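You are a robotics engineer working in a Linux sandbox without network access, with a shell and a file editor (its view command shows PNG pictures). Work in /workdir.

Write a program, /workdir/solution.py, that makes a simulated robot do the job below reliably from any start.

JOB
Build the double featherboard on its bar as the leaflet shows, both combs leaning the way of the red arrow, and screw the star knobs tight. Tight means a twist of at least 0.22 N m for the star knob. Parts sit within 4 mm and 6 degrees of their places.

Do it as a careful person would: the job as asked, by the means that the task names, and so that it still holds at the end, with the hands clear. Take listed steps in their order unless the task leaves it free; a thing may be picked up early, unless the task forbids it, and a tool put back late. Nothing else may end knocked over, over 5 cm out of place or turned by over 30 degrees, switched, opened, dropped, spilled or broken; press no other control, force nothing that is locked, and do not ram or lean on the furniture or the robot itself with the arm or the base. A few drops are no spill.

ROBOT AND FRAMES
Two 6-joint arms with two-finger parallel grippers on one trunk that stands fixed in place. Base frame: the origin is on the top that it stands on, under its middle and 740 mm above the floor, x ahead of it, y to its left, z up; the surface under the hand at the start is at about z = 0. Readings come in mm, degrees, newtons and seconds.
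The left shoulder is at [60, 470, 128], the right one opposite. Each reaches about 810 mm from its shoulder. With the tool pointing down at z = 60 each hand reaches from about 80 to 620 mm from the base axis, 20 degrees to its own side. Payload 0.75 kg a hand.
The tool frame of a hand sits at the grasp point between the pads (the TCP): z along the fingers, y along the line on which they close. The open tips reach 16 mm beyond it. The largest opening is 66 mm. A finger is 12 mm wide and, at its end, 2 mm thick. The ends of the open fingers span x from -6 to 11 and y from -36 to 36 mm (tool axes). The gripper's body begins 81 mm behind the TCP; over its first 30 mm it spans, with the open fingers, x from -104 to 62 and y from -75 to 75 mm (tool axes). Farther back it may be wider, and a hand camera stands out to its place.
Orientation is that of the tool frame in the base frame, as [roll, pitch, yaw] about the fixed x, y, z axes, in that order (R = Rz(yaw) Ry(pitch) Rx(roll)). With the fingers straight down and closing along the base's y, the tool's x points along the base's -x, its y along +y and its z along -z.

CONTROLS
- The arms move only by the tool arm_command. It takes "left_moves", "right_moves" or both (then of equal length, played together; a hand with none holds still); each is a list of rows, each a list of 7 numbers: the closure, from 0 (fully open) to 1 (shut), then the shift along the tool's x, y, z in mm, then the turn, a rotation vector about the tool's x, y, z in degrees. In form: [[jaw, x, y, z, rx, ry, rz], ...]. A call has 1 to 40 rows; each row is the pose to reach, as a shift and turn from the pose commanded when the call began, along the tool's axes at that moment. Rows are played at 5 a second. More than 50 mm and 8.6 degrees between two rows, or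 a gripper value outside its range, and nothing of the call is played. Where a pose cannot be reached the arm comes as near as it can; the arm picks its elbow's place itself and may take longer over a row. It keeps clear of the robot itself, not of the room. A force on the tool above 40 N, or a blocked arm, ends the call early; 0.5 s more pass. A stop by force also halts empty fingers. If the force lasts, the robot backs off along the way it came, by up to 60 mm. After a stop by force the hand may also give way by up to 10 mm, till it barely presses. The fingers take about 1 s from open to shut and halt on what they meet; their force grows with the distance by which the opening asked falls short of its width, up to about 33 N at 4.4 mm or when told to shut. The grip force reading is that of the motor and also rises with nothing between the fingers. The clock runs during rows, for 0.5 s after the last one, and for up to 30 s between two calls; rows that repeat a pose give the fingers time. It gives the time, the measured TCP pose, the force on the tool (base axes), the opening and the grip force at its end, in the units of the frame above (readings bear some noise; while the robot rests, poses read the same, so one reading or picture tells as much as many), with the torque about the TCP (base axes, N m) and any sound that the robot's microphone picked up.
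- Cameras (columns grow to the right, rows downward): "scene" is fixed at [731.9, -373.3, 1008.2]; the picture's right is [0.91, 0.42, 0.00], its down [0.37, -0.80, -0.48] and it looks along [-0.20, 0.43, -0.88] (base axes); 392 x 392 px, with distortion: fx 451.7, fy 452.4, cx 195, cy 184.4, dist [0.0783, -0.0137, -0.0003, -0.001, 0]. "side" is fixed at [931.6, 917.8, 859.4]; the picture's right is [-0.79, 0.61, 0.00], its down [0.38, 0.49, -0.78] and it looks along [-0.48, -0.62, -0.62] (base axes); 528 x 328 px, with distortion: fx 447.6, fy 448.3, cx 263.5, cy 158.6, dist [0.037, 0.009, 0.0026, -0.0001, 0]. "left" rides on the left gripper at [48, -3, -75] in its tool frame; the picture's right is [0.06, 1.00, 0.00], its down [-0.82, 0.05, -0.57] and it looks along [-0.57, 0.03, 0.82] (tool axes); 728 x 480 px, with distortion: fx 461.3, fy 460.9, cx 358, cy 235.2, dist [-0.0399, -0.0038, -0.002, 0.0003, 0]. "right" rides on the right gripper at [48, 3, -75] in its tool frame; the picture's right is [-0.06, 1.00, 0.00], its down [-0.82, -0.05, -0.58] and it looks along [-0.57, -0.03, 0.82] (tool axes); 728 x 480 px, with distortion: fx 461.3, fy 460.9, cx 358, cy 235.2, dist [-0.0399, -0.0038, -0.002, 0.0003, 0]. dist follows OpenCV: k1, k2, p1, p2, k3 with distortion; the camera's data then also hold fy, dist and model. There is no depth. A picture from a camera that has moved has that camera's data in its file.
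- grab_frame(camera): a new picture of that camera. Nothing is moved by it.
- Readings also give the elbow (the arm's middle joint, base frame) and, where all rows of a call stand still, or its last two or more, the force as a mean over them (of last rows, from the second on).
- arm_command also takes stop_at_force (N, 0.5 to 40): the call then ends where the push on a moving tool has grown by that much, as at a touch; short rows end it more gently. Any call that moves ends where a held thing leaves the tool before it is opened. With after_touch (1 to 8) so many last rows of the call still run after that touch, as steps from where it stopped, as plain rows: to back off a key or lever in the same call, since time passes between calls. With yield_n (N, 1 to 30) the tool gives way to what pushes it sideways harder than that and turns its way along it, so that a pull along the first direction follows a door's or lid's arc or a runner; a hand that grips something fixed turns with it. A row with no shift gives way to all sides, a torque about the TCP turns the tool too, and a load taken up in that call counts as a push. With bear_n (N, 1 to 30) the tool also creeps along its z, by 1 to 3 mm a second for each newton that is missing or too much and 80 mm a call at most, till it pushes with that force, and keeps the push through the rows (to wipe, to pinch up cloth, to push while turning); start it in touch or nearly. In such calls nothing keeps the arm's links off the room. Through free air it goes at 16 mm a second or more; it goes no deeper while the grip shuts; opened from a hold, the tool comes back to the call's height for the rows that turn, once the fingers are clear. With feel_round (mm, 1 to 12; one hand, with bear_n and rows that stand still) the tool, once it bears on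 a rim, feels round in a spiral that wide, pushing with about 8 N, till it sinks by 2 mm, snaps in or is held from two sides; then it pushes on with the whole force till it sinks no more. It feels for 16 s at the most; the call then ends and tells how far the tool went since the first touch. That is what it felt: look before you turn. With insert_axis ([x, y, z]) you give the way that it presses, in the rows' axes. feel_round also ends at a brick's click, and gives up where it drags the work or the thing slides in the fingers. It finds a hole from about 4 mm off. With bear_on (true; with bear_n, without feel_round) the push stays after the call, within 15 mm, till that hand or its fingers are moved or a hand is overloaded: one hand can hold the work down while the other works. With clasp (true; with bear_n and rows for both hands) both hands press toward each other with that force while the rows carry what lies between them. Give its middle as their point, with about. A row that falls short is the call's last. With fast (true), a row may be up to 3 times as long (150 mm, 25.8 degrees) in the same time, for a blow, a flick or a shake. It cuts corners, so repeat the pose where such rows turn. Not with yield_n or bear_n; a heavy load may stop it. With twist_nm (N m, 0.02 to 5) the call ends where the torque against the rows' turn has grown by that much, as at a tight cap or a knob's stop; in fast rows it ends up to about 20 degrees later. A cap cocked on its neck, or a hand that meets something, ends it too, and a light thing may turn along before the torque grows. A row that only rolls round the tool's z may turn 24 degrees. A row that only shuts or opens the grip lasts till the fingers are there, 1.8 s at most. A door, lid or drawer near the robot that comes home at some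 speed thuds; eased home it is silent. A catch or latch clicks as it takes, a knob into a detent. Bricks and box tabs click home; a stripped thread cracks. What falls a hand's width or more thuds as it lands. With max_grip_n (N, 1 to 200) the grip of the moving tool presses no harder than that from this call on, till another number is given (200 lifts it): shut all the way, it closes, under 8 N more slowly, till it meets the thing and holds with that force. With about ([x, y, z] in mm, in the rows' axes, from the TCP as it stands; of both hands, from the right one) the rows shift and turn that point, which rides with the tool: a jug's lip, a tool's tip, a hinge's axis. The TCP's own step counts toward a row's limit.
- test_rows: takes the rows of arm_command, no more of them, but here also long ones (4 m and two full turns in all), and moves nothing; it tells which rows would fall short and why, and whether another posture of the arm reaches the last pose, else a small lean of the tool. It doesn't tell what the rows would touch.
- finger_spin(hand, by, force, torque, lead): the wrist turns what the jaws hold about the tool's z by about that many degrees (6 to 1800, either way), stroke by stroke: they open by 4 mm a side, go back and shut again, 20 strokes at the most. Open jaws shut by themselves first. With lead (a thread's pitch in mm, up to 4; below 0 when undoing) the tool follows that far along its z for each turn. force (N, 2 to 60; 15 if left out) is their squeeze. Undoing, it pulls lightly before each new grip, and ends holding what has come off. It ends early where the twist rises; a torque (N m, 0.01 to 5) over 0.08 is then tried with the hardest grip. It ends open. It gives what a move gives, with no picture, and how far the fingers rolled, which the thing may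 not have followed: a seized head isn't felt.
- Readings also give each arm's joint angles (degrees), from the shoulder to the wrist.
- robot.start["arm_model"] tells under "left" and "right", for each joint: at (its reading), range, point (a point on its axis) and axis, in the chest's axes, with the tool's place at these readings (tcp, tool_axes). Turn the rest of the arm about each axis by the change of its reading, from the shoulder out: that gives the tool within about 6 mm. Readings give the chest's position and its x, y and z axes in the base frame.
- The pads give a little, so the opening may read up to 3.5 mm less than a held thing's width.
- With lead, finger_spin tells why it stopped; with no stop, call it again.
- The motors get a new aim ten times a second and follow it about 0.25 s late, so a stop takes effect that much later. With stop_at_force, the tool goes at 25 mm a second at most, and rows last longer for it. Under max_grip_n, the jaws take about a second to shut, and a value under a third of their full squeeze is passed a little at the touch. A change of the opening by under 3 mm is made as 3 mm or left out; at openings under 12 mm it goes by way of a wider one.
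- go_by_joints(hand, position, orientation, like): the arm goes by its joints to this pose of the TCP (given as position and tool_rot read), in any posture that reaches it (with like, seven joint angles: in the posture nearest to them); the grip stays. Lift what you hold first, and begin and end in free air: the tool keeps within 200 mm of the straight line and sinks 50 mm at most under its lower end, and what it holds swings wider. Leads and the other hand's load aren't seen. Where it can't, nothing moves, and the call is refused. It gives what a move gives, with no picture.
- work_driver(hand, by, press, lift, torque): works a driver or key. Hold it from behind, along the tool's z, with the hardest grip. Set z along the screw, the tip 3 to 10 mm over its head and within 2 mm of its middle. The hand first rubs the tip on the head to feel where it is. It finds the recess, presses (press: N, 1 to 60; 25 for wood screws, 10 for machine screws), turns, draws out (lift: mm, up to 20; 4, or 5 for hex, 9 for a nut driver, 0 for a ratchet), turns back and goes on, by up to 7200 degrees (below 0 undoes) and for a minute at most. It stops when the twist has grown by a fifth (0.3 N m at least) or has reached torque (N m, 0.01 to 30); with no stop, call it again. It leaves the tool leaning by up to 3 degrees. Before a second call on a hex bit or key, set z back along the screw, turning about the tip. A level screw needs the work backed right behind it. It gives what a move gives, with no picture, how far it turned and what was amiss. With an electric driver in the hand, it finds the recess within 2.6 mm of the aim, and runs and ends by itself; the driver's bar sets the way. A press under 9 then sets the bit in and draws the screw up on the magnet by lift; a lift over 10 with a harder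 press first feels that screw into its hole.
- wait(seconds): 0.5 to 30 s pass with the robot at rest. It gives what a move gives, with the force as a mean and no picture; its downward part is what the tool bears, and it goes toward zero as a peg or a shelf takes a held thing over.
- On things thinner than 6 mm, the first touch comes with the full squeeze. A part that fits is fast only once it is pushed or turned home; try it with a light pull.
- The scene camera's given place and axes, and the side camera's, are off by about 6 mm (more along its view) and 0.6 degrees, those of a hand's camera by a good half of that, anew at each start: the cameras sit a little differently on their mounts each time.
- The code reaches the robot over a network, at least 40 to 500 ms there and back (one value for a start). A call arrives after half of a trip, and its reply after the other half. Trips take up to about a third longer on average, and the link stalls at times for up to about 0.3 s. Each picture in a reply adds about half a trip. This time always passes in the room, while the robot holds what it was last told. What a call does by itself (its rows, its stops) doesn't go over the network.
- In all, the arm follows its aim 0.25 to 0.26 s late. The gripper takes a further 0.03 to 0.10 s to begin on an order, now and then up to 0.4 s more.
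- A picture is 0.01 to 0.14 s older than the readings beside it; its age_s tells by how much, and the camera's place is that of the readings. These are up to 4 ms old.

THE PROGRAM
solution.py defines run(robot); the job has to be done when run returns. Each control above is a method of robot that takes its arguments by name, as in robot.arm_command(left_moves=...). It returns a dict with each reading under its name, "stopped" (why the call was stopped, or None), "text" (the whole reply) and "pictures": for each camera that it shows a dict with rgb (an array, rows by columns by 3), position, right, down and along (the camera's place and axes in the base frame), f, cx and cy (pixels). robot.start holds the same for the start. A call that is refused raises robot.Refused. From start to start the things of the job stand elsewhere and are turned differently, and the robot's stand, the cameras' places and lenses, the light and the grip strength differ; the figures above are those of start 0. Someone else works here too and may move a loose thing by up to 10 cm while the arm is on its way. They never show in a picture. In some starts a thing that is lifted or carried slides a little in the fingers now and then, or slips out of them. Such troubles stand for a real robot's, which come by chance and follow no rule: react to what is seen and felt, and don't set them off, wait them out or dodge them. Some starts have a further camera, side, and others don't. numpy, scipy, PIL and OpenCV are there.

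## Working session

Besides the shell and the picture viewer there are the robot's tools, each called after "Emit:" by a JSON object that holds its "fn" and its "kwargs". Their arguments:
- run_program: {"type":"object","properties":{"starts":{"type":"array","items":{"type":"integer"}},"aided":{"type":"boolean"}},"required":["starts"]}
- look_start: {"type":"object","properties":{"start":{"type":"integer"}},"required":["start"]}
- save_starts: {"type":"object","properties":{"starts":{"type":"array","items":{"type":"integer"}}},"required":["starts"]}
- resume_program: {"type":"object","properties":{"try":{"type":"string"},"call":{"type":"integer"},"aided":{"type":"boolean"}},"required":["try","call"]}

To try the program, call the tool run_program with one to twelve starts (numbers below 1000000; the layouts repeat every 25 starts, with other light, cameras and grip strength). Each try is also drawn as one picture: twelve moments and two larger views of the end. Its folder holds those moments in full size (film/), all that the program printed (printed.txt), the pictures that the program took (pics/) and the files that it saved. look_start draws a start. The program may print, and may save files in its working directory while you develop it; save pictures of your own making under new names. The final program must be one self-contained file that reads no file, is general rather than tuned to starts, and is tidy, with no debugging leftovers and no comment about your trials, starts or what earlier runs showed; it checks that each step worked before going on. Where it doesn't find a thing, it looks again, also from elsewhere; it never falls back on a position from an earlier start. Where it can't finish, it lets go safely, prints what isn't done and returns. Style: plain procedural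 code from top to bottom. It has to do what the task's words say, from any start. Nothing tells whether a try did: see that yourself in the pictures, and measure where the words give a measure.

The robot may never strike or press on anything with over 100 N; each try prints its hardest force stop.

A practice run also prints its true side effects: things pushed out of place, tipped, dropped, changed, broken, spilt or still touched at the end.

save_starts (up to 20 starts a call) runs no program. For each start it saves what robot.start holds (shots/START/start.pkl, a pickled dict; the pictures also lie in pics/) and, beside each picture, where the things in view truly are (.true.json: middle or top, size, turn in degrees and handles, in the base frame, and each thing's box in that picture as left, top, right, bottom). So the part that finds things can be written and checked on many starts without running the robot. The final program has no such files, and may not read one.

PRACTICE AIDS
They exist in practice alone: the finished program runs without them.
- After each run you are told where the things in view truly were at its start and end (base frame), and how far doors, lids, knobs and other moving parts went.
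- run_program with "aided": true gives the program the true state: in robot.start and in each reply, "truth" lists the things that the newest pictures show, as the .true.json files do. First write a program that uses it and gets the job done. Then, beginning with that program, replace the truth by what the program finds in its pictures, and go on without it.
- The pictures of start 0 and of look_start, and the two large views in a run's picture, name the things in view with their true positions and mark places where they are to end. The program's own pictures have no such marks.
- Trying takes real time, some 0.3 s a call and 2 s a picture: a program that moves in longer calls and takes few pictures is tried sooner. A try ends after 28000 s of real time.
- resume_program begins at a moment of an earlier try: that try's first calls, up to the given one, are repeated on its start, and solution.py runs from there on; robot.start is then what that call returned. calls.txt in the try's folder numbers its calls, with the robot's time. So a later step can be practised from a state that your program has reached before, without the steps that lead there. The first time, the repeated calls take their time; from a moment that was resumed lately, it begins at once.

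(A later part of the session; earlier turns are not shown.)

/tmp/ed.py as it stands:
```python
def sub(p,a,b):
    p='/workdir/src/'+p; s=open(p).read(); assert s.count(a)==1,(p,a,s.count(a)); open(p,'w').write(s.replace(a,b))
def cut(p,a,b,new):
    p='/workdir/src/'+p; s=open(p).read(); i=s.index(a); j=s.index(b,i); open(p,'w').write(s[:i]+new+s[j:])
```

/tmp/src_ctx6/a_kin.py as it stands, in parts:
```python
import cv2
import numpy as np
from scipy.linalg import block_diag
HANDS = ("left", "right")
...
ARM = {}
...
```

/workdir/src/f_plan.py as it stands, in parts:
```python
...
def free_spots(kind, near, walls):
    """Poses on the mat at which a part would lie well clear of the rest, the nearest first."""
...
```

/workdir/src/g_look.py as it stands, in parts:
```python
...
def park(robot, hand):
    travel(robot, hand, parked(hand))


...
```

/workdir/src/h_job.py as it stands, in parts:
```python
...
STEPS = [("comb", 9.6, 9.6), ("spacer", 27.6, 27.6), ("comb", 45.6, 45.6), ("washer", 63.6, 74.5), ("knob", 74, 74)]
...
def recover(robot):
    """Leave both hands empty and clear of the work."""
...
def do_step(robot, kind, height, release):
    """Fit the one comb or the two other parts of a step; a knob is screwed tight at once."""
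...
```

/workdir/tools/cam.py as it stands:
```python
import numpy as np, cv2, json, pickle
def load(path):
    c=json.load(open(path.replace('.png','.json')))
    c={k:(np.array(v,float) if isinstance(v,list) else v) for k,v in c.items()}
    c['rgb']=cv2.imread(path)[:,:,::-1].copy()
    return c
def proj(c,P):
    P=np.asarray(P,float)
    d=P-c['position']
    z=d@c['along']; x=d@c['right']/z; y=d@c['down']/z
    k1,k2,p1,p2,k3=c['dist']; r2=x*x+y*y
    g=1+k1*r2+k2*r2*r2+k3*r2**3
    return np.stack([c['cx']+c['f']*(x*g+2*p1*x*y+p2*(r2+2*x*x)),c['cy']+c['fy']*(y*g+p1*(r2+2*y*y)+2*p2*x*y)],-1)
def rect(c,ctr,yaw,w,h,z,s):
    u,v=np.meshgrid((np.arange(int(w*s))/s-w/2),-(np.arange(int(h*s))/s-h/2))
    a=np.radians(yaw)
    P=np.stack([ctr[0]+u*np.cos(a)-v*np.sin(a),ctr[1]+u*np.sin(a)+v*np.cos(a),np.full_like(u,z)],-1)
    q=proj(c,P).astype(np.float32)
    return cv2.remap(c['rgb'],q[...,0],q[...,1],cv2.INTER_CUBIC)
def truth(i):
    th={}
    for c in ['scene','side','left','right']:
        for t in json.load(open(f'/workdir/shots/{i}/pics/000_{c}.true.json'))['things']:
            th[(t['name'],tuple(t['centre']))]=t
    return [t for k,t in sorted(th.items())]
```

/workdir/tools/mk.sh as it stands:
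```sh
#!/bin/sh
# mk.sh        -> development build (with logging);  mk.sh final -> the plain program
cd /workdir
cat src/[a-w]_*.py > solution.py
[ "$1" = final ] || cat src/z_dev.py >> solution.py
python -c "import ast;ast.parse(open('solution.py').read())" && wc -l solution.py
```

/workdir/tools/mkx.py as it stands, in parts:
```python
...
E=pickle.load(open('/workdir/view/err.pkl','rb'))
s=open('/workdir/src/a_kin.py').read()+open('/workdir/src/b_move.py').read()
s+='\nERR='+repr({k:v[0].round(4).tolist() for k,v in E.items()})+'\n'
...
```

```bash
cd /workdir; cat src/f_plan.py
```

```text
# ---------------------------------------------------------------- planning

# Height of the grip over a part's foot, its depth in the fingers, the opening, and the width read when held.
GRIP = {"comb": (12, 9, 66, 57.0), "spacer": (12, 9, 42, 26.8), "washer": (1.5, 9, 38, 22.6), "knob": (16, 5, 52, 35.5)}
ANY_SPIN = range(0, 360, 15)
SPINS = {"comb": [0], "spacer": ANY_SPIN, "washer": ANY_SPIN, "knob": range(0, 360, 72)}
BACK_OFF, HOVER, PINCH = 52, 30, 3
HOPELESS = 1000


def wire(*boxes, step=14):
    return np.vstack([along(b, step)[:, :3] for b in boxes] + list(boxes))


HAND_BODY = wire(box(-19, 19, -75, 75, -75), box(-19, 19, -75, 75, -100), box(40, 62, -14, 14, -73),
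                 box(40, 62, -14, 14, -93), box(-105, -62, -23, 23, -95), box(-122, -80, -23, 23, -140))
FINGER = wire(*[box(-x, x, 0, y, z) for z, x, y in ((16, 5.5, 2), (8, 8, 5), (-2, 12, 10), (-14, 16, 15),
                                                    (-29, 21, 21), (-45, 27, 30), (-60, 19, 45))], step=9)
FACETS = np.vstack([circle(np.cos(a), np.sin(a), n=12) @ rot((0, 0, 15)) for a in np.radians([0, 30, 60])] + [UP])


def obstacles(things):
    """Planes that enclose each of these things; the bar's pieces count singly."""
    walls = []
    for thing in things:
        pieces, normals = [solid for _, solid in SOLIDS[thing["kind"]]], FACETS @ thing["pose"][:3, :3].T
        for piece in pieces if thing["kind"] == "bar" else [np.vstack(pieces)]:
            walls.append(np.c_[normals, -(apply(thing["pose"], piece) @ normals.T).max(0)])
    return np.float32(walls).transpose(1, 0, 2).reshape(-1, 4)


def distances(points, walls):
    over = walls[:, :3] @ np.float32(points).T + walls[:, 3:]
    return over.reshape(len(FACETS), -1, len(points)).max(0).min(0)


def outline(kind):
    """Points all over a part's outside."""
    if kind == "comb":
        return wire(box(-70, 70, -29, 29, 0), box(-70, 70, -10, 10, 0), box(-70, 70, -29, 29, 18), step=10)
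    radius, height = {"spacer": (14, 18), "washer": (12, 3), "knob": (20, 22)}[kind]
    return np.vstack([circle(radius, 0, n=12), circle(radius, height, n=12), [[0, 0, 0]]])


def room(hand, q, opening, walls, load=None):
    """How much room is left round the fingers and their load, and round the rest of the arm."""
    arm = ARM[hand]
    q = q + arm["error"][:6]
    elbow, wrist, T = links(hand, q)
    upper = rot((0, 0, q[0])) @ rot((0, q[1], 0))[:, 2] * arm["lengths"][0]
    share, tips = np.linspace(0, 1, 17)[:, None], FINGER + [0, opening / 2, 0]
    tips = [tips, tips * [1, -1, 1]] + ([apply(load["pose"], outline(load["kind"]))] if load else [])
    pieces = [(apply(T, np.vstack(tips)), 0), (apply(T, HAND_BODY), 3), (arm["shoulder"] + upper * share, 28),
              (elbow + (wrist - elbow) * share, 48), (apply(T, np.outer([-170, -145, -120], UP)), 42)]
    points = apply(foot_shift(hand, arm["error"]), np.vstack([p for p, _ in pieces]))
    gaps = np.minimum(distances(points, walls), points[:, 2] - MAT_TOP)
    gaps = [part.min() - r for part, (_, r) in zip(np.split(gaps, np.cumsum([len(p) for p, _ in pieces])), pieces)]
    return gaps[0], min(gaps[1:])


def posture_cost(hand, q):
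    span = np.linalg.norm(links(hand, q)[1] - ARM[hand]["shoulder"])
    if not (250 < span < 602 and abs(q[0]) < 100 and q[1] < 69.6 and abs(q[3]) < 80 and 8 < q[4] < 120 and abs(q[5]) < 165):
        return np.inf
    return (2 * ramp(span, 560, 594) + 4 * ramp(span, 594, 602) + abs(q[3]) / 60 + abs(q[5]) / 120
            + ramp(q[4], 25, 8) + ramp(q[4], 95, 120))


def cost_of(hand, poses, opening, walls, gap=2):
    """How awkward these tool poses are; infinite if one is out of reach or too near something."""
    qs = [joints_for_true(hand, T) for T in poses]
    cost, tight = max(posture_cost(hand, q) for q in qs), 0
    for q in qs if cost < np.inf else []:
        at_tips, spare = room(hand, q, opening, walls)
        if at_tips < gap or spare < 0:
            return np.inf
        tight = max(tight, ramp(at_tips, gap + 8, gap) + 4 * ramp(spare, 30, 0) ** 2)
    return cost + tight


def lies_flat(kind, P):
    """Whether this is a washer with no peg under it, which only the very tips of the fingers can pinch."""
    return kind == "washer" and abs(P[2, 3] - PEG_TOP) > 2.5


def grip_pose(kind, lean, side=1, flat=False):
    """The tool's pose in a part's frame; side -1 comes from the opposite direction."""
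    if flat:
        return leaning((np.interp(lean, (0, 20, 55), (-5.5, -1.5, 1)), 0, PINCH), 0, lean) @ frame((-5.5, 0, -16))
    stretch = ramp(lean, 45, 56) * (kind == "knob")
    height, depth = GRIP[kind][0] + 1.5 * stretch, GRIP[kind][1] + 6 * stretch
    point = {"comb": (-15 * side, 0, height), "knob": (0, 1.4, height)}.get(kind, (0, 0, height))
    return leaning(point, 90 - 90 * side, lean) @ frame((0, 0, -depth))


def grips(kind):
    """Every (hand, lean, side) that could hold a part, with its cost."""
    return {(hand, lean, side): abs(lean - 25) / 15 + 2 * ramp(lean, 35, 50) * (kind == "washer")
            for hand in HANDS for lean in (*range(0, 51, 5), 53, 56, 58, 60)
            for side in ((1, -1) if kind in ("comb", "knob") else (1,))}


def backed(T, by=BACK_OFF):
    return T @ frame((0, 0, -by))


def on_mat(T):
    return [T, backed(T, 25), backed(T), raised(T, 25)]


def on_studs(seat):
    lift = of_kind("bar")[0]["pose"][2, 3] + STUD_TOP + HOVER - seat[2, 3]
    return lambda T: [T, backed(T, 25), backed(T), raised(T, lift)]


def options_at(kind, P, spins, walls, way, keys):
    """For those of the grips that work on a part at P: the cost, and the part's pose after the best spin."""
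    found = {}
    for hand, lean, side in keys:
        G, out = grip_pose(kind, lean, side, way is on_mat and lies_flat(kind, P)), P[:3, 3] - ARM[hand]["shoulder"]
        poses = [A for A in turned(P, spins) if side * A[:3, 0] @ out > -0.3 * np.linalg.norm(out) or lean < 20]
        ranked = sorted([(posture_cost(hand, joints_for_true(hand, A @ G)), k) for k, A in enumerate(poses)])
        best = np.inf, P
        for lowest, k in ranked:
            if lowest + 1 < best[0]:
                cost = cost_of(hand, way(poses[k] @ G), GRIP[kind][2], walls)
                if cost < best[0] and cost_of(hand, [poses[k] @ G], GRIP[kind][3], walls, 0) < np.inf:
                    best = cost, poses[k]
        if best[0] < np.inf:
            found[hand, lean, side] = best
    return found


def free_spots(kind, near, walls):
    """Poses on the mat at which a part would lie well clear of the rest, the nearest first."""
    mat, points = of_kind("mat")[0]["pose"], outline(kind)
    for p in sorted(mat_points(40), key=lambda p: np.linalg.norm(p - near)):
        for yaw in range(0, 360, 30) if kind == "comb" else (0,):
            P = frame(p, (0, 0, yaw))
            inside = (np.abs(apply(inverse(mat) @ P, points)[:, :2]) < [410, 150]).all()
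            if inside and distances(apply(P, points), walls).min() > 25:
                yield P


def stopover(kind, takes, gives, near, walls):
    """A spot on the mat to which one grip can bring a part and from which another takes it on."""
    base, free, plans = grips(kind), [0] if kind == "comb" else ANY_SPIN, []
    firsts, lasts = [[key for hand in HANDS for side in (1, -1) for key in
                      sorted([k for k in o if k[::2] == (hand, side)], key=lambda k: base[k] + o[k][0])[:3]]
                     for o in (takes, gives)]
    for P in free_spots(kind, near, walls):
        for key, (cost, to) in options_at(kind, P, free, walls, on_mat, firsts).items():
            for last, (more, _) in options_at(kind, to, SPINS[kind], walls, on_mat, lasts).items():
                plans.append((4 + 0.5 * (takes[key][0] + cost) + base[last] + more + gives[last][0], key, to))
        if len(plans) > 60:
            break
    return plans


def plan_move(kind, things, places):
    """Which of the parts to take to which of the places, with which grip, and whether by way of the mat."""
    base, free, bar = grips(kind), [0] if kind == "comb" else ANY_SPIN, bar_pose()
    takes = [options_at(kind, t["pose"], SPINS[kind], obstacles(others(t)), on_mat, base) for t in things]
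    if kind == "knob" and not any(takes):
        takes = [options_at(kind, t["pose"], range(0, 360, 9), obstacles(others(t)), on_mat, base) for t in things]
    walls = obstacles([other for other in others(None) if all(other is not t for t in things)])
    gives = [options_at(kind, bar @ S, free, walls, on_studs(bar @ S), base) for S in places]
    pairs = {(i, j): min([(base[key] + take[key][0] + give[key][0], key, give[key][1]) for key in take if key in give]
                         + [(HOPELESS, (), None)]) for i, take in enumerate(takes) for j, give in enumerate(gives)}
    # The more awkward knob goes first, since a knob on its stud leaves the hands less room.
    first = 0.99 if kind == "knob" and all(takes) else 1.01
    i, j = min(pairs, key=lambda a: first * pairs[a][0]
               + min([pairs[b][0] for b in pairs if a[0] != b[0] and a[1] != b[1]], default=0))
    (cost, key, to), thing, place = pairs[i, j], things[i], places[j]
    if cost > 11 and takes[i] and gives[j]:
        near = 0.7 * thing["pose"][:3, 3] + 0.3 * to_bar(place)[:3, 3]
        for plan in stopover(kind, takes[i], gives[j], near, obstacles(others(thing))):
            if plan[0] < cost:
                (cost, key, to), place = plan, None
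    if cost == HOPELESS:
        raise RuntimeError(f"no grip brings a {kind} to its place")
    return {"thing": thing, "hand": key[0], "grip": grip_pose(kind, *key[1:], lies_flat(kind, thing["pose"])),
            "place": place, "cost": cost, "spin": inverse(thing["pose"]) @ takes[i][key][1], "to": inverse(bar) @ to}


def landing(hand, kind, G, rest, near, walls):
    """A pose on the mat, tilted like rest, in which a hand with grip G can lay a part down; None if there is none."""
    for spot in free_spots(kind, near, walls):
        poses = [A @ rest for A in turned(spot, [0] if kind == "comb" else ANY_SPIN)]
        costs = [cost_of(hand, on_mat(raised(P, 6) @ G), GRIP[kind][2], walls) for P in poses]
        if min(costs) < 4:
            return poses[np.argmin(costs)]
    return None


def rightings(hand, kind, P, walls):
    """The ways in which a hand can take a fallen part and tilt it: cost, grip, and the part's pose before and after.

    Where the part cannot be stood up at once, a knob is laid on its edge, or else the part is only moved.
    """
    centre, axis = apply(P, (0, 0, 15 if kind == "knob" else 9)), P[:3, 2]
    height = max(centre[2] - MAT_TOP, 9)
    for heading in bearing(centre - ARM[hand]["shoulder"]) + np.arange(-90, 91, 15):
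        # The closing fingers turn the part square to them, if it is nearly so.
        skew = wrap(heading - bearing(axis), 180) * (abs(axis[2]) < 0.95)
        A = frame(centre, (0, 0, skew * (abs(skew) < 25))) @ shifted(P, -centre)
        forward, across = rot((0, 0, heading))[:, :2].T
        tilt = np.degrees(np.arctan2(A[:3, 2] @ forward, axis[2]))
        aims = {0: 0, 90: 6, -90: 6} if kind == "knob" else {0: 0, 180: 0}
        changes = [(0, 12)] + [(wrap(tilt - aim), more) for aim, more in aims.items() if abs(skew) < 25]
        for lean in range(-50, 61, 5):
            beyond = min(10, (height - 3 - 5.5 * abs(np.sin(np.radians(lean)))) / np.cos(np.radians(lean)))
            T = leaning((*centre[:2], MAT_TOP + height), heading, lean) @ frame((0, 0, beyond - 16))
            cost = cost_of(hand, on_mat(T), GRIP[kind][2], walls) + abs(skew) / 20 + (lean / 40) ** 2
            for change, more in changes:
                if cost < np.inf and abs(lean + change) < 62:
                    after = resting(kind, frame(turn=-change * across) @ A)
                    yield cost + more + ((lean + change) / 40) ** 2, inverse(A) @ T, A, after


def plan_righting(thing):
    """A move that stands a fallen part up, or brings it a step nearer to that."""
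    kind, P, walls = thing["kind"], thing["pose"], obstacles(others(thing))
    ways = sorted([(*way, hand) for hand in HANDS for way in rightings(hand, kind, P, walls)], key=lambda way: way[0])
    for cost, G, before, after, hand in ways[:20]:
        shoulder = ARM[hand]["shoulder"]
        to = landing(hand, kind, G, after, shoulder + 400 * rot((0, 0, bearing(P[:3, 3] - shoulder)))[:, 0], walls)
        if to is not None:
            return {"thing": thing, "hand": hand, "grip": G, "place": None, "cost": cost, "spin": inverse(P) @ before,
                    "to": inverse(bar_pose()) @ to}
    raise RuntimeError(f"no grip takes a fallen {kind}")


def to_bar(S):
    """A pose given in the bar's frame, in the base frame."""
    return bar_pose() @ S


def knob_grip(foot, heading, lean, side):
    """Tool pose on a knob whose lobe stands to the left of the heading (side 1) or to its right."""
    return frame(foot, (0, 0, heading)) @ frame((1.2, 0, 0), (0, 0, 90 - 90 * side)) @ grip_pose("knob", lean, side)


def plan_strokes(knob):
    """The hand, lean, last heading and length of the strokes that best turn a knob on its stud."""
    walls, plans, foot = obstacles(others(knob)), [], knob["pose"][:3, 3]
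    for hand in HANDS:
        headings = bearing(foot - ARM[hand]["shoulder"]) + np.arange(-108, 109, 12)
        for lean in range(10, 51, 5):
            poses = [knob_grip(foot, heading, lean, 1) for heading in headings]
            costs = [cost_of(hand, [raised(T, -4), backed(T)], GRIP["knob"][2], walls, 0) for T in poses]
            plans += [(abs(lean - 22) / 15 + max(costs[k:k + n + 1]) + 2.5 * (n == 3), hand, lean, headings[k], 12 * n)
                      for n in (3, 6) for k in range(len(headings) - n)]
    if min(plans)[0] == np.inf:
        raise RuntimeError("no hand can turn a knob")
    return min(plans)[1:]
```

```bash
cd /workdir; cat src/h_job.py src/z_dev.py; cat tools/d5.py tools/state.py
```

```text
# ---------------------------------------------------------------- handling parts

# The leaflet's steps: the kind, the height of its foot over the mat, and the height at which it is let go.
STEPS = [("comb", 9.6, 9.6), ("spacer", 27.6, 27.6), ("comb", 45.6, 45.6), ("washer", 63.6, 74.5), ("knob", 74, 74)]
NUDGES = [(0, 0), (0, 0), (2, 0), (-2, 0), (0, 2), (0, -2), (2, 2), (-2, -2), (2, -2), (-2, 2), (4, 0), (-4, 0)]
# How a part may have slid and tilted between the pads.
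SLIDES = sorted([(x, z, tilt) for x in range(-9, 10, 3) for z in range(-6, 7, 3)
                 for tilt in (0, -4, 4, -8, 8, -14, 14, -24, 24) if tilt == 0 or abs(x) + abs(z) < 4], key=np.linalg.norm)


def in_bar(T):
    return inverse(bar_pose()) @ T


def holds(hand, part):
    """Whether the opening fits a part's width; a fallen one may be held any way round."""
    width = GRIP[part["kind"]][3]
    return abs(ARM[hand]["width"] - width) < (0.7 * width if part.get("fallen") else 3)


def load_pose(hand):
    return where(hand) @ ARM[hand]["load"]["pose"]


def check_load(robot, hand):
    """Measure how the part lies in the fingers."""
    pic, load = look(robot, hand), ARM[hand]["load"]
    if not holds(hand, load):
        raise RuntimeError(f"a {load['kind']} has left the fingers")
    if load["fallen"]:
        return pic
    tool, hiding = true_pose(hand, pic["view"]["q"]), [] if load["kind"] == "washer" else pic["fingers"][:2]
    starts = [tool @ frame((x, 0, z + 9), (0, tilt, 0)) @ frame((0, 0, -9)) @ load["pose"] for x, z, tilt in SLIDES]
    fit = best_fit(pic, load["kind"], starts, [3, 1, 3, 1, 5, 1.5], cover(dict(pic, fingers=hiding), of_kind("bar")))
    if fit["share"] > 0.5 and abs(gap_between(tool @ load["pose"], fit["pose"])[1]) < 3.5:
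        load["pose"] = inverse(tool) @ fit["pose"]
    return pic


def close_in(robot, hand, T):
    """Bring the open fingers down along the tool onto a grip; gives the offset in the aim."""
    ARM[hand]["engaged"] = True
    offset = creep(robot, hand, [backed(T, by) for by in (44, 40, 36, 32, 28)], np.zeros(3))
    for by in (26, 24, 22):
        if abs(gap_between(T, where(hand))[1]) > 1:
            offset = creep(robot, hand, [backed(T, by)], offset)
    for by, allowed in ((20, 0), (16, 0), (12, 0), (8, 0), (4, 0), (0, 2), (0, 2), (0, 2.5), (0, 3), (0, 3.5)):
        offset = creep(robot, hand, [backed(T, by)], offset)
        miss = gap_between(backed(T, by), where(hand))[:3]
        if np.linalg.norm(miss) < allowed:
            return offset
        if miss[2] < -5 or np.linalg.norm(miss) > 9:
            break
    raise RuntimeError("something keeps the fingers from a grip")


def pick_up(robot, plan):
    """Take the part as planned; tells False if it is no longer where the plan has it."""
    hand, thing, kind = plan["hand"], plan["thing"], plan["thing"]["kind"]
    planned = thing["pose"] @ plan["spin"] @ plan["grip"]
    go(robot, hand, backed(planned), GRIP[kind][2])
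    if not shows(look(robot, hand), thing) and not visit(robot, thing):
        forget(thing)
        return False
    P = thing["pose"] @ plan["spin"]
    if np.abs(gap_between(planned, P @ plan["grip"])).max() > 5:
        return False
    go(robot, hand, backed(planned), GRIP[kind][2])
    close_in(robot, hand, P @ plan["grip"])
    if lies_flat(kind, P):
        glide(robot, hand, raised(goal(hand), -PINCH - 3), 2)
    set_jaw(robot, hand, 0, 5)
    slid = gap_between(P @ plan["grip"], where(hand)) * [1, 0, 1, 0, 1, 0]
    load = {"kind": kind, "pose": inverse(moved_by(plan["grip"], slid)), "fallen": not upright(P)}
    if not holds(hand, load):
        raise RuntimeError(f"the fingers have missed a {kind}")
    ARM[hand]["load"] = load
    forget(thing)
    if kind == "washer" and not lies_flat(kind, P):
        add("peg", frame((*P[:2, 3], MAT_TOP)), np.ones(6))
    glide(robot, hand, raised(goal(hand), 25), 5)
    check_load(robot, hand)
    return True


def let_go(robot, hand, opening):
    """Open the fingers and draw them back along the tool."""
    set_jaw(robot, hand, opening)
    ARM[hand]["load"], T = None, goal(hand)
    glide(robot, hand, backed(T, 20), 5)
    glide(robot, hand, backed(T))
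    ARM[hand]["engaged"] = False


def set_down(robot, hand, P):
    """Lay the held part on the mat, or as near to it as the fingertips allow."""
    load = ARM[hand]["load"]
    tips = np.vstack([(FINGER + [0, GRIP[load["kind"]][2] / 2, 0]) * [1, side, 1] for side in (1, -1)])
    P = raised(P, max(0, MAT_TOP - apply(P @ inverse(load["pose"]), tips)[:, 2].min()))
    go(robot, hand, raised(P, 25) @ inverse(load["pose"]), 0)
    check_load(robot, hand)
    poses = [raised(P, z) @ inverse(load["pose"]) for z in (20, 16, 12, 8, 4, 1, -1)]
    creep(robot, hand, poses, np.zeros(3), load["pose"][:3, 3])
    at = load_pose(hand)
    let_go(robot, hand, GRIP[load["kind"]][2])
    THINGS.append({"kind": load["kind"]})
    put_on_mat(THINGS[-1], at @ frame(turn=(180, 0, 0)) if load["kind"] == "spacer" and P[2, 2] < -0.5 else at, 2)
    look(robot, hand)


def holding_at(hand, S, z):
    """Tool pose that holds the part at pose S in the bar's frame, but at height z."""
    return to_bar(raised(S, z - S[2, 3])) @ inverse(ARM[hand]["load"]["pose"])


def stir(robot, hand, T, radius):
    """Rub round in two small circles, so that a chamfer can catch."""
    ring = [shifted(T, rot((0, 0, a))[:, 0] * radius) for a in range(60, 721, 60)]
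    follow(robot, hand, [joints_for_true(hand, A) for A in ring + [raised(T, -1)]])


def find_studs(robot, hand, S):
    """Lower the held part onto the tips of the studs; gives the aim's offset if it has gone on, else None."""
    point = ARM[hand]["load"]["pose"][:3, 3]
    offset = creep(robot, hand, [holding_at(hand, S, STUD_TOP + z) for z in (24, 20, 16)], np.zeros(3), point)
    sight_tip(check_load(robot, hand))
    point = ARM[hand]["load"]["pose"][:3, 3]
    offset = creep(robot, hand, [holding_at(hand, S, STUD_TOP + z) for z in (12, 9, 6, 3)], offset, point)
    for depth, radius in ((1, 0), (5, 0), (7, 0), (8, 2), (9, 3.5)):
        T = holding_at(hand, S, STUD_TOP - depth)
        if radius:
            stir(robot, hand, shifted(T, offset), radius)
        else:
            glide(robot, hand, shifted(T, offset), 2)
        if in_bar(load_pose(hand))[2, 3] < STUD_TOP - 3.5:
            check_load(robot, hand)
            return offset if in_bar(load_pose(hand))[2, 3] < STUD_TOP - 2.5 else None
        offset = offset + 0.5 * (apply(T, point) - apply(where(hand), point)) * [1, 1, 0]
    return None


def slide_on(robot, hand, S):
    """Slide the held part over the studs down to pose S in the bar's frame."""
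    go(robot, hand, holding_at(hand, S, STUD_TOP + HOVER), 0)
    check_load(robot, hand)
    for nudge in NUDGES:
        offset = find_studs(robot, hand, shifted(S, (*nudge, 0)))
        if offset is not None:
            break
        glide(robot, hand, raised(goal(hand), 33), 4)
    else:
        raise RuntimeError(f"a {ARM[hand]['load']['kind']} does not go onto the studs")
    T = shifted(holding_at(hand, S, S[2, 3] - 1), offset)
    glide(robot, hand, T, 3)
    for depth in (3, 6):
        if in_bar(load_pose(hand))[2, 3] > S[2, 3] + 2:
            stir(robot, hand, raised(T, -depth), 1.5)


def sits(robot, kind, place, height, yaw=0, hand=None):
    """Whether the pictures show a part in this place, where the map then holds it."""
    P = to_bar(frame((*place[:2, 3], height), (0, 0, yaw)))
    thing = add(kind, P, [0.6, 1.2, 0.3, 0.2, 0.2, 1.5] if kind == "comb" else [0.5, 0.5, 1, 0.5, 0.5, 4 if hand else 20])
    thing["place"] = place
    seen = hand and shows(look(robot, hand), thing) or visit(robot, thing)
    if seen and np.abs(gap_between(P, thing["pose"])[:3]).max() < 3:
        return True
    forget(thing)
    return False


def move_part(robot, kind, places, height):
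    """Take a loose part to one of the places or to a spot on the way there; a fallen one is stood up first."""
    fallen = [thing for thing in loose(kind) if not upright(thing["pose"])]
    plan = plan_righting(fallen[0]) if fallen else plan_move(kind, loose(kind), places)
    hand = plan["hand"]
    if not pick_up(robot, plan):
        return
    if plan["place"] is None:
        set_down(robot, hand, to_bar(plan["to"]))
        return
    slide_on(robot, hand, plan["to"])
    yaw = bearing(in_bar(load_pose(hand))[:3, 0])
    let_go(robot, hand, GRIP[kind][2])
    if not sits(robot, kind, plan["place"], height, yaw, hand):
        raise RuntimeError(f"a {kind} does not sit in its place")


def recover(robot):
    """Leave both hands empty and clear of the work."""
    for hand in HANDS:
        arm = ARM[hand]
        if arm["load"] and holds(hand, arm["load"]):
            kind, G, at = arm["load"]["kind"], inverse(arm["load"]["pose"]), load_pose(hand)
            glide(robot, hand, raised(goal(hand), max(0, STUD_TOP + HOVER - in_bar(at)[2, 3])), 4)
            rest = resting(kind, at) if arm["load"]["fallen"] else np.eye(4)
            P = landing(hand, kind, G, rest, at[:3, 3], obstacles(others(None)))
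            if P is None:
                raise RuntimeError(f"there is no room to lay down a {kind}")
            set_down(robot, hand, P)
        elif arm["engaged"]:
            arm["goal"] = arm["q"]
            let_go(robot, hand, np.clip(arm["width"] + 14, 40, 66))


# ---------------------------------------------------------------- screwing

KNOB_HOME, PITCH = 66.5, 1.25
# Torque in N m, beyond the joints' friction, that is aimed at, and that will do where the grip gives way.
TIGHT, TIGHT_ENOUGH = 0.4, 0.3


def twist(hand, foot):
    """The torque, in N m, with which the hand turns clockwise about the upright through a point."""
    reply = ARM[hand]["reply"]
    return reply[hand + "_wrist_torque"][2] + np.cross(where(hand)[:3, 3] - foot, reply[hand + "_wrist_force"])[2] / 1000


def sweep_round(robot, hand, grip, a, b, step):
    """Carry the tool round the stud from heading a to heading b."""
    headings = np.linspace(a, b, int(np.ceil(abs(b - a) / step)) + 1)[1:]
    follow(robot, hand, [joints_for_true(hand, grip(heading)) for heading in headings])


def stroke(robot, hand, foot, grip, start, end, frictions):
    """Turn the gripped knob while feeling the torque; tells whether it has come tight."""
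    heading, extra, peak, width = start, 0, 0, ARM[hand]["width"]
    near_home = in_bar(frame(foot))[2, 3] < KNOB_HOME + 2
    while heading > end:
        to = max(end, heading - (4 if extra > 0.1 else 18 if near_home else 80))
        sweep_round(robot, hand, grip, heading, to, 2 if extra > 0.1 else 7)
        heading, extra = to, twist(hand, foot) - np.median(frictions)
        peak = max(peak, extra)
        if extra < 0.1:
            frictions.append(twist(hand, foot))
        if extra > TIGHT or peak > TIGHT_ENOUGH and (extra < peak - 0.08 or abs(ARM[hand]["width"] - width) > 1.5):
            return True
    return False


def turn_knob(robot, knob, hand, lean, end, length, frictions):
    """Give a knob up to eight strokes and let go; tells whether it has come tight."""
    opening, offset, tight = GRIP["knob"][2], None, False
    foot, yaw = np.r_[to_bar(knob["place"])[:2, 3], knob["pose"][2, 3]], bearing(knob["pose"][:3, 0])
    for _ in range(8):
        start = end + length + 6 - (end + length + 6 - yaw) % 36
        side = 1 if abs(wrap(start - yaw, 72)) < 18 else -1
        if offset is None:
            glide(robot, hand, backed(knob_grip(foot, start, lean, side)))
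            offset = close_in(robot, hand, knob_grip(foot, start, lean, side)) * UP
        else:
            sweep_round(robot, hand, lambda h: knob_grip(foot + offset, h, lean, side), end, start, 7)
        set_jaw(robot, hand, 0)
        if not holds(hand, knob):
            break
        tight = stroke(robot, hand, foot, lambda h: knob_grip(foot + offset - 1.5 * UP, h, lean, side),
                       start, end, frictions)
        gone = wrap(start - bearing((where(hand) @ inverse(knob_grip(foot, 0, lean, side)))[:3, 0]))
        yaw, foot = yaw - gone, foot - UP * PITCH * gone / 360
        put(knob, frame(foot, (0, 0, yaw)), [0.4, 0.4, 1, 0.5, 0.5, 4])
        if tight:
            break
        set_jaw(robot, hand, opening, 2)
    let_go(robot, hand, opening)
    return tight


def screw_tight(robot, knob):
    """Screw a knob down its stud until it is tight, and see that it has come home."""
    hand, lean, end, length = plan_strokes(knob)
    frictions, tight = [0.07] * 5, False
    go(robot, hand, backed(knob_grip(knob["pose"][:3, 3], end + length, lean, 1)), GRIP["knob"][2])
    for _ in range(20):
        if not shows(look(robot, hand), knob) or np.abs(in_bar(knob["pose"]) - knob["place"])[:2, 3].max() > 3:
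            del knob["view"]
            raise RuntimeError("a knob is not to be seen on its stud")
        if tight and in_bar(knob["pose"])[2, 3] < KNOB_HOME + 1.5:
            knob["tight"] = True
            return
        tight = turn_knob(robot, knob, hand, lean, end, length, frictions)
    raise RuntimeError("a knob does not come home")


# ---------------------------------------------------------------- the job

def do_step(robot, kind, height, release):
    """Fit the one comb or the two other parts of a step; a knob is screwed tight at once."""
    places = [frame((x, -SLOT_Y * (kind == "comb"), release)) for x in ((0,) if kind == "comb" else (STUD, -STUD))]
    upset, troubles = False, []
    for _ in range(24):
        try:
            if upset:
                recover(robot)
            empty = [S for S in places if not any(np.array_equal(thing.get("place"), S) for thing in of_kind(kind))]
            if upset and len(of_kind(kind)) < STOCK[kind]:
                empty = [S for S in empty if not sits(robot, kind, S, height)]
            upset = False
            find(robot, kind)
            slack = [knob for knob in of_kind("knob") if "place" in knob and "tight" not in knob]
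            if slack:
                screw_tight(robot, slack[0])
            elif empty:
                move_part(robot, kind, empty, height)
            else:
                return
        except (RuntimeError, robot.Refused) as trouble:
            print("Trouble:", trouble)
            upset, troubles = True, troubles + [str(trouble)]
            if troubles.count(troubles[-1]) > 5:
                break
            for thing in loose(kind):
                thing.pop("view", None)
    raise RuntimeError(f"a {kind} could not be fitted")


def run(robot):
    for store in (THINGS, MARKS, VIEWS):
        store.clear()
    DOUBT["all"] = np.diag(np.tile(ERROR_SIGMA, 2) ** 2)
    for hand in HANDS:
        set_up_arm(hand, robot.start)
    try:
        for hand in HANDS:
            anchor(robot, hand, parked(hand))
        survey(robot)
        for step in STEPS:
            do_step(robot, *step)
        print("The featherboard is built and both knobs are tight.")
    except (RuntimeError, robot.Refused) as trouble:
        print("Not done:", trouble)
    for _ in range(3):
        try:
            recover(robot)
            for hand in HANDS:
                park(robot, hand)
            return
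        except (RuntimeError, robot.Refused) as trouble:
            print("Trouble in drawing the hands back:", trouble)


# ================================================================ development wrapper (not part of the final file)
import pickle, time, traceback
np.set_printoptions(precision=2, suppress=True, linewidth=220)
LOG, TAPE, NOW, REC = [], [], {"t": 0, "truth": []}, []
def say(*a):
    LOG.append("%6.1f #%d " % (NOW["t"], len(TAPE)) + " ".join(str(np.round(x, 2)) if isinstance(x, (float, np.floating)) else str(x) for x in a))
class Tap:
    def __init__(s, r): s.r, s.start, s.Refused = r, r.start, r.Refused
    def __getattr__(s, name):
        def call(**k):
            try: out = getattr(s.r, name)(**k)
            except s.Refused as e:
                say("REFUSED", name, e); TAPE.append((name, k, e)); raise
            keep = dict(out)
            keep["pictures"] = {c: dict(p, rgb=cv2.imencode(".png", p["rgb"])[1]) for c, p in out.get("pictures", {}).items()}
            TAPE.append((name, k, keep)); NOW["t"] = out.get("time_s", NOW["t"])
            if "truth" in out: NOW["truth"] = out["truth"]
            if out.get("stopped"): say("STOPPED", out["stopped"])
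            txt = out.get("text", "")
            for line in txt.splitlines():
                if any(w in line.lower() for w in ("sound", "heard", "short", "thud", "click")): say("TEXT", line[:200])
            return out
        return call
def hook(name, before=None, after=None):
    f = globals()[name]
    def g(*a, **k):
        if before: before(*a, **k)
        r = f(*a, **k)
        if after: after(r, *a, **k)
        return r
    globals()[name] = g
def rec(s):
    if REC: REC[-1].append(s)
def F(h): return np.array(ARM[h]["reply"][h + "_wrist_force"]).round(1)
def sight_done(r, pic, t, *a):
    if len(REC[-1]) == 1: REC.pop()
    elif not r: REC[-1].append("X")
def flush(tag):
    say(tag, " | ".join(" ".join(r) for r in REC)); REC.clear()
def truth_gap(kind, P):
    names = {"comb": "featherboard"}
    ts = [t for t in NOW["truth"] if t["name"].endswith(names.get(kind, kind))]
    if not ts: return ""
    t = min(ts, key=lambda t: np.linalg.norm(np.array(t["centre"]) - P[:3, 3]))
    return "truth %s yaw %s tilt %s z %s" % (t["centre"], t["yaw"], t["tilt"], t["foot_top_z"])
hook("sight", lambda pic, t, *a: REC.append([t["kind"][:2] + ("*" if "place" in t else "")]), sight_done)
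hook("by_colour", after=lambda r, *a: rec("c-" if r is None else "c+"))
hook("fit_edges", after=lambda r, *a: rec("f%.2f" % (r["share"] if r else -1)))
hook("surprise", after=lambda r, *a: rec("u%d" % r))
hook("sight_all", lambda pic: REC.clear(), lambda r, pic: flush("   look %s" % pic["view"]["hand"][0]))
hook("add_from", after=lambda r, pic, kind, h: say("  add_from", kind, None if r is None else (r["pose"][:3, 3].round(), round(bearing(r["pose"][:3, 0])))))
hook("plan_move", after=lambda p, kind, *a: say("PLAN", kind, p["hand"], "lean", round(np.degrees(np.arccos(-p["grip"][2, 2]))), "cost", p["cost"], "at", p["thing"]["pose"][:3, 3], "to", p["to"][:3, 3], "stop" * (p["place"] is None)))
hook("plan_righting", after=lambda p, t: say("PLAN", t["kind"], p["hand"], "lean", round(np.degrees(np.arccos(-p["grip"][2, 2]))), "cost", p["cost"], "RIGHTING at", t["pose"][:3, 3], "axis", t["pose"][:3, 2], "to", to_bar(p["to"])[:3, 3], to_bar(p["to"])[:3, 2]))
def lie_after(r, pic, t):
    sh = sorted([x for x in REC[0] if x[0] == "f"])[-4:] if REC else []
    say("  lie", r, t["pose"][:3, 3], "tilt", round(np.degrees(np.arccos(min(1, t["pose"][2, 2])))), "az", round(bearing(t["pose"][:3, 2])), sh, REC[1:], truth_gap(t["kind"], t["pose"])); REC.clear()
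hook("sight_lie", lambda pic, t: (REC.clear(), REC.append(["lie"])), lie_after)
hook("plan_strokes", after=lambda p, k: say("STROKES", p))
hook("close_in", after=lambda r, robot, h, T: say("  close_in miss", (where(h) - T)[:3, 3], "offset", r, F(h)))
hook("set_jaw", after=lambda r, robot, h, o, *a: o == 0 and say("  shut", ARM[h]["width"], ARM[h]["reply"][h + "_grasp_force"], F(h)))
def load_before(robot, h): NOW["load"] = ARM[h]["load"]["pose"]
def look_after(r, robot, h): REC.clear(); REC.append(["load"])
hook("look", after=look_after)
def load_after(r, robot, h):
    shares = REC[-1][1:] or ["f0"]; REC.clear()
    say("  load", gap_between(NOW["load"], ARM[h]["load"]["pose"]), shares[:2], len(shares), max(shares), "w", ARM[h]["width"], "in bar", in_bar(load_pose(h))[:3, 3], "tilt", rotvec(load_pose(h)[:3, :3] @ rot((0, 0, -bearing(load_pose(h)[:3, 0]))))[:2], truth_gap(ARM[h]["load"]["kind"], load_pose(h)))
hook("check_load", load_before, load_after)
def studs_before(robot, h, S): NOW["S"], NOW["trace"] = S, []
def follow_after(r, robot, h, qs):
    if NOW.get("S") is not None: NOW["trace"].append((in_bar(load_pose(h))[:3, 3] - [*NOW["S"][:2, 3], STUD_TOP]).round(1))
def studs_after(r, robot, h, S):
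    say("  studs", r, *NOW["trace"][5:], F(h)); NOW["S"] = None
hook("follow", after=follow_after)
hook("find_studs", studs_before, studs_after)
def tip_after(r, pic):
    say("  tip", of_kind("bar")[0].get("play"), len(REC[-1]) if REC else "", max(REC[-1]) if REC else ""); REC.clear()
hook("sight_tip", lambda pic: REC.append([""]), tip_after)
hook("slide_on", after=lambda r, robot, h, S: say("  down", (in_bar(load_pose(h)) - S)[:3, 3], F(h)))
hook("sits", after=lambda r, robot, *a: say("FITTED" if r else "NOTFITTED", THINGS[-1]["kind"], in_bar(THINGS[-1]["pose"])[:3, 3], bearing(in_bar(THINGS[-1]["pose"])[:3, 0]), truth_gap(THINGS[-1]["kind"], THINGS[-1]["pose"])))
def twist_after(r, h, foot):
    if NOW.get("tw") != len(TAPE): NOW.setdefault("M", []).append(round(r, 2))
    NOW["tw"] = len(TAPE)
hook("twist", after=twist_after)
def stroke_after(r, robot, h, foot, grip, a, b, idle):
    say("  stroke z", in_bar(frame(foot))[2, 3], round(a - b), "idle", np.median(idle), "M", *NOW.pop("M"), "w", ARM[h]["width"], "off", (where(h) - grip(b))[:3, 3], F(h), r)
hook("stroke", after=stroke_after)
hook("screw_tight", after=lambda r, robot, k: say("TIGHT", in_bar(k["pose"])[:3, 3], truth_gap("knob", k["pose"])))
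hook("visit", lambda robot, t: say("  visit", t["kind"], t["pose"][:3, 3]), lambda r, robot, t: say("  visited", r, t["pose"][:3, 3], truth_gap(t["kind"], t["pose"]), REC))
hook("sweep", lambda robot, k: say("  sweep", k))
hook("survey", after=lambda r, robot: [say("ERR", h, ARM[h]["error"], "\n     sd", np.sqrt(np.diag(DOUBT["all"]))[18 * k:18 * k + 18]) for k, h in enumerate(HANDS)] + [say("  map", t["kind"], t["pose"][:3, 3], bearing(t["pose"][:3, 0]), truth_gap(t["kind"], t["pose"])) for t in THINGS])
_print = print
def print(*a, **k):
    say("PRINT", *a); _print(*a, **k)
_run = run
def run(robot):
    t0 = time.process_time()
    try: _run(Tap(robot))
    except Exception: say(traceback.format_exc()); _print(traceback.format_exc()[-600:])
    say("END cpu", time.process_time() - t0)
    open("log.txt", "w").write("\n".join(LOG) + "\n")
    if not globals().get("REPLAY"): pickle.dump((dict(robot.start), TAPE), open("tape.pkl", "wb"))
# righting planner on fallen parts: d5.py KIND N
import sys; KIND_,N_=sys.argv[1],int(sys.argv[2]); sys.argv=['x',{'knob':'4','spacer':'1'}[KIND_],'1']
exec(open('/workdir/tools/d4.py').read())
from cam import truth as _t
def job(a):
    kind,t,places=setup(*a); rng=np.random.default_rng(a[0]*77+a[1]); tilt=rng.choice(TILTS[kind][1:]); t0=time.time()
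    if a[1]%2==0:
        p0=min([o['pose'] for o in truths(truth(a[0])) if o['kind']==kind],key=lambda P:np.linalg.norm(P-t['pose'])); t['pose']=p0
    t['pose']=frame(t['pose'][:3,3],(0,0,rng.random()*360))@resting(kind,frame(turn=(tilt,0,0))); P=t['pose']; o=[]
    far=min(np.linalg.norm((P[:3,3]-ARM[h]['shoulder'])[:2]) for h in HANDS)
    try:
        for k in range(5):
            if upright(t['pose']): plan_move(kind,[t],places); return a,tilt,far,o,time.time()-t0,1
            p=plan_righting(t); t['pose']=to_bar(p['to']); o.append('%s%.0f/%.0f'%(p['hand'][0],np.degrees(np.arccos(-p['grip'][2,2])),p['cost']))
            if t["pose"][2,2]<-.5 and kind=="spacer": t["pose"]=frame((*t["pose"][:2,3],9))
    except RuntimeError as e: o.append(str(e)[:16])
    return a,tilt,far,o+[P[:2,3].round(),round(wrap(bearing(P[:3,2])-bearing(P[:3,3]-ARM[nearest_first(P[:3,3])[0]]['shoulder'])))],time.time()-t0,0
from multiprocessing import Pool
R=list(Pool(2).imap(job,[(i,k) for i in range(25) for k in range(N_)]))
for tilt in TILTS[KIND_][1:]:
    r=[x for x in R if x[1]==tilt]; print(tilt,sum(x[5] for x in r),'of',len(r),'max time %.1f'%max(x[4] for x in r),[' '.join(x[3]) for x in r if x[5]][:7])
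    for x in r:
        if not x[5]: print('     ',x[0],round(x[2]),*x[3])
# state.py RUN N [python expression to run instead of the remaining steps]: dev build that goes on from call N of a run
import sys,glob,pickle,base64,zlib,os
RUN,N=sys.argv[1],int(sys.argv[2]); BODY=open(sys.argv[3]).read() if len(sys.argv)>3 else ''
d=glob.glob(f'/workdir/runs/{RUN}*')[0]; cache=f'/tmp/state_{RUN}_{N}.pkl'
if not os.path.exists(cache):
    REPLAY=True
    exec(open(d+'/solution.py').read())
    src=open('/workdir/tools/replay.py').read(); exec(src[src.index('class End'):src.index('PICS={}')])
    STEP=[0]
    hook('do_step',lambda robot,*s: STEP.__setitem__(0,STEPS.index(tuple(s))))
    f=Fake(RUN,N)
    try: _run(Tap(f))
    except End: pass
    assert f.k==N,f.k
    for h in HANDS: ARM[h]['reply']={k:v for k,v in ARM[h]['reply'].items() if k not in('pictures','truth')}; ARM[h].setdefault('engaged',False)
    pickle.dump((ARM,THINGS,MARKS,VIEWS,DOUBT,STEP[0],list(f.start['pictures'])),open(cache,'wb'))
blob=base64.b85encode(zlib.compress(open(cache,'rb').read()))
os.system('/workdir/tools/mk.sh')
open('/workdir/solution.py','a').write(f'''
import base64, zlib
def _resumed(robot):
    a, t, m, v, d, step, cams = pickle.loads(zlib.decompress(base64.b85decode({blob!r})))
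    ARM.update(a); THINGS[:] = t; MARKS[:] = m; VIEWS[:] = v; DOUBT.update(d); robot.start = dict(robot.start, pictures=dict.fromkeys(cams))
    try: go_on(robot, step)
    except (RuntimeError, robot.Refused) as e: print("Not done:", e)
def go_on(robot, step):
    for s in STEPS[step:]: do_step(robot, *s)
_run = _resumed
'''+BODY)
```

```bash
cd /workdir; python3 - <<'E'
exec(open('/tmp/ed.py').read())
sub('f_plan.py','''        aims = {0: 0, 90: 6, -90: 6} if kind == "knob" else {0: 0, 180: 0}
''','''        aims = {0: 0, 180: 0} if kind == "spacer" else {0: 0} if abs(axis[2]) < 0.3 else {0: 0, 90: 6, -90: 6}
''')
sub('f_plan.py','''    for spot in free_spots(kind, near, walls):
        poses = [A @ rest''','''    for spot in islice(free_spots(kind, near, walls), 60):
        poses = [A @ rest''')
sub('a_kin.py','import cv2\n','from itertools import islice\n\nimport cv2\n')
E
tools/mk.sh; (OMP_NUM_THREADS=1 timeout 550 python3 tools/d5.py knob 4 > /tmp/d5.out 2>&1 &) ; grep -n -E "PLAN|PRINT|shut|visit|load" runs/034_start115/log.txt | awk -F'#' '{split($2,a," "); if (a[1]>660 && a[1]<720) print}' | cut -c1-260
```

```text
1721 solution.py
257:1203.1 #662   visited True [628.45 294.1    8.83] truth [639.0, 292.0, 20.0] yaw -107.0 tilt 0 z [9.0, 31.0] [['load'], ['kn', 'c+', 'f0.88', 'u33546']]
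258:1203.1 #662 PLAN knob left lean 35 cost 1.93 at [628.45 294.1    8.83] to [45. -0. 74.] 
261:1225.0 #678   shut 35.8 33.4 [-3.9  0.8 -0.9]
263:1228.1 #681 PRINT Trouble: a knob has left the fingers
264:1233.0 #684   visit knob [493.44 -11.38  82.96]
269:1336.8 #707   visited False [493.44 -11.38  82.96] truth [506.0, -99.0, 86.0] yaw 33.0 tilt 0 z [75.0, 97.0] [['load']]
272:1353.9 #710   visit knob [595.9  282.77   9.  ]
```

```bash
cd /workdir; cat > /tmp/body1.py <<'E'
def go_on(robot, step):
    for h in HANDS:
        if ARM[h]["load"]: ARM[h]["load"]["fallen"] = False
    recover(robot)
    for s in STEPS[step:]: do_step(robot, *s)
    for h in HANDS: park(robot, h)
E
sed -n 255,275p runs/034_start115/log.txt | cut -c1-250; sed -n 678,686p runs/034_start115/calls.txt | cut -c1-150; sleep 200; cat /tmp/d5.out
```

```text
1195.7 #659   visit knob [540.1  282.37   8.94]
1203.1 #662    look l kn f0.00 c- X
1203.1 #662   visited True [628.45 294.1    8.83] truth [639.0, 292.0, 20.0] yaw -107.0 tilt 0 z [9.0, 31.0] [['load'], ['kn', 'c+', 'f0.88', 'u33546']]
1203.1 #662 PLAN knob left lean 35 cost 1.93 at [628.45 294.1    8.83] to [45. -0. 74.] 
1209.2 #665    look l kn f0.86 u0
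1222.9 #677   close_in miss [ 0.3  -0.49  0.05] offset [-0.57  0.99 -2.71] [-2.8  0.6  1. ]
1225.0 #678   shut 35.8 33.4 [-3.9  0.8 -0.9]
1228.1 #681    look l 
1228.1 #681 PRINT Trouble: a knob has left the fingers
1233.0 #684   visit knob [493.44 -11.38  82.96]
1260.1 #690    look r co* f0.99 u2 | kn* f0.93 u6 | kn* c- X
1265.1 #693    look r co* f0.99 u4 | kn* f0.97 u1 | kn* c- X
1299.9 #700    look l co* f0.99 u3 | kn* c- X | kn* f0.91 u7
1336.8 #707    look r co* f0.98 u1 | kn* c- X | kn* f0.95 u6
1336.8 #707   visited False [493.44 -11.38  82.96] truth [506.0, -99.0, 86.0] yaw 33.0 tilt 0 z [75.0, 97.0] [['load']]
1336.8 #707 NOTFITTED knob [-44.09  -0.57  66.33] -75.0 truth [506.0, -99.0, 86.0] yaw 33.0 tilt 0 z [75.0, 97.0]
1353.9 #710   add_from knob (array([615., 288.,   9.]), 50)
1353.9 #710   visit knob [595.9  282.77   9.  ]
1370.2 #714    look l kn c+ f0.58 u41 X
1378.2 #717    look l kn c+ f0.35 X
1385.1 #720    look l kn c+ f0.28 X
678 1225.0 s arm_command
679 1227.0 s arm_command
680 1228.1 s arm_command
681 1228.3 s grab_frame
682 1230.1 s arm_command
683 1231.6 s arm_command
684 1233.0 s arm_command
685 1241.7 s arm_command
686 1242.7 s arm_command
```

```bash
cd /workdir; sleep 30; cat /tmp/d5.out; pgrep -f d5.py; OMP_NUM_THREADS=1 timeout 500 python3 tools/state.py 034_start115 681 /tmp/body1.py; ls -la solution.py
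```

```text
-41 21 of 21 max time 8.4 ['l76/9 l55/4', 'l1/7', 'l31/2', 'l51/3', 'l76/9 l55/5', 'l1/4', 'l56/5']
50 26 of 28 max time 9.5 ['l35/2', 'l40/17 l40/3', 'r30/2', 'r45/2', 'r100/12 r90/12 r55/6', 'l70/7 l55/4', 'l45/23 l30/2']
      (13, 2) 664 l80/13 l90/13 l90/12 l90/12 l90/12 [579.  57.] 41
      (19, 1) 657 no grip takes a  [545. -28.] -77
-90 10 of 11 max time 20.0 ['l45/5', 'r45/5', 'l45/6', 'r125/14 r55/6', 'l45/7', 'r122/16 r45/5', 'r130/16 r50/5']
      (10, 1) 737 l114/23 l90/12 l90/12 l90/12 l90/12 [667.  52.] -77
90 20 of 22 max time 13.1 ['l45/7', 'r45/5', 'r55/4', 'r115/15 r55/5', 'r100/13 r55/4', 'r120/15 r55/5', 'l140/25 l55/5']
      (18, 1) 622 l115/14 l90/13 l90/12 l90/12 l90/12 [575. 123.] 14
      (20, 3) 671 l110/18 l90/13 l90/12 l90/12 l90/12 [580.  46.] 55
180 17 of 18 max time 18.5 ['l140/11 l45/5', 'l140/10 l55/5', 'l140/11 l45/6', 'l135/13 l50/4', 'r135/11 r45/5', 'r130/13 r45/5', 'r135/12 r55/5']
      (9, 1) 694 no grip takes a  [591.  23.] -178
1721 solution.py
Trouble: a knob has left the fingers
-rw-r--r-- 1 agent agent 480886 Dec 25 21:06 solution.py
```

Emit:
{"fn": "resume_program", "kwargs": {"try": "034_start115", "call": 681, "aided": true}}

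```text
start 115: the program ran to its end; ended at 1805 s after 320 calls; force stops 0; side effects: none; picture: runs/035_start115/film.png
truly, at the start (base frame, mm): ash featherboard middle [470.0, -344.0, 18.0], turned -46.0 degrees; ash featherboard middle [408.0, 156.0, 18.0], turned 67.0 degrees; walnut spacer middle [429.0, -243.0, 18.0], turned 2.0 degrees; thick brass washer middle [580.0, -315.0, 21.0], turned 90.0 degrees; walnut spacer middle [536.0, 183.0, 18.0], turned 7.0 degrees; thick brass washer middle [580.0, 205.0, 21.0], turned 90.0 degrees; star knob middle [705.0, -132.0, 20.0], turned 39.0 degrees; star knob middle [551.0, 281.0, 20.0], turned -107.0 degrees; featherboard leaflet middle [206.0, -86.0, 133.0], turned 79.0 degrees; mitre slot bar middle [505.0, -55.0, 49.0], turned 90.0 degrees; featherboard kit board middle [550.0, -55.0, 12.0], turned 90.0 degrees
truly, at the end (base frame, mm): ash featherboard middle [500.0, -54.0, 27.0], turned 90.0 degrees; ash featherboard middle [499.0, -54.0, 63.0], turned 90.0 degrees; walnut spacer middle [506.0, -100.0, 45.0], turned 17.0 degrees; thick brass washer middle [506.0, -100.0, 74.0], turned 122.0 degrees; walnut spacer middle [505.0, -10.0, 45.0], turned -8.0 degrees; thick brass washer middle [505.0, -11.0, 74.0], turned 77.0 degrees; star knob middle [506.0, -99.0, 86.0], turned 33.0 degrees; star knob middle [505.0, -11.0, 86.0], turned -94.0 degrees
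```

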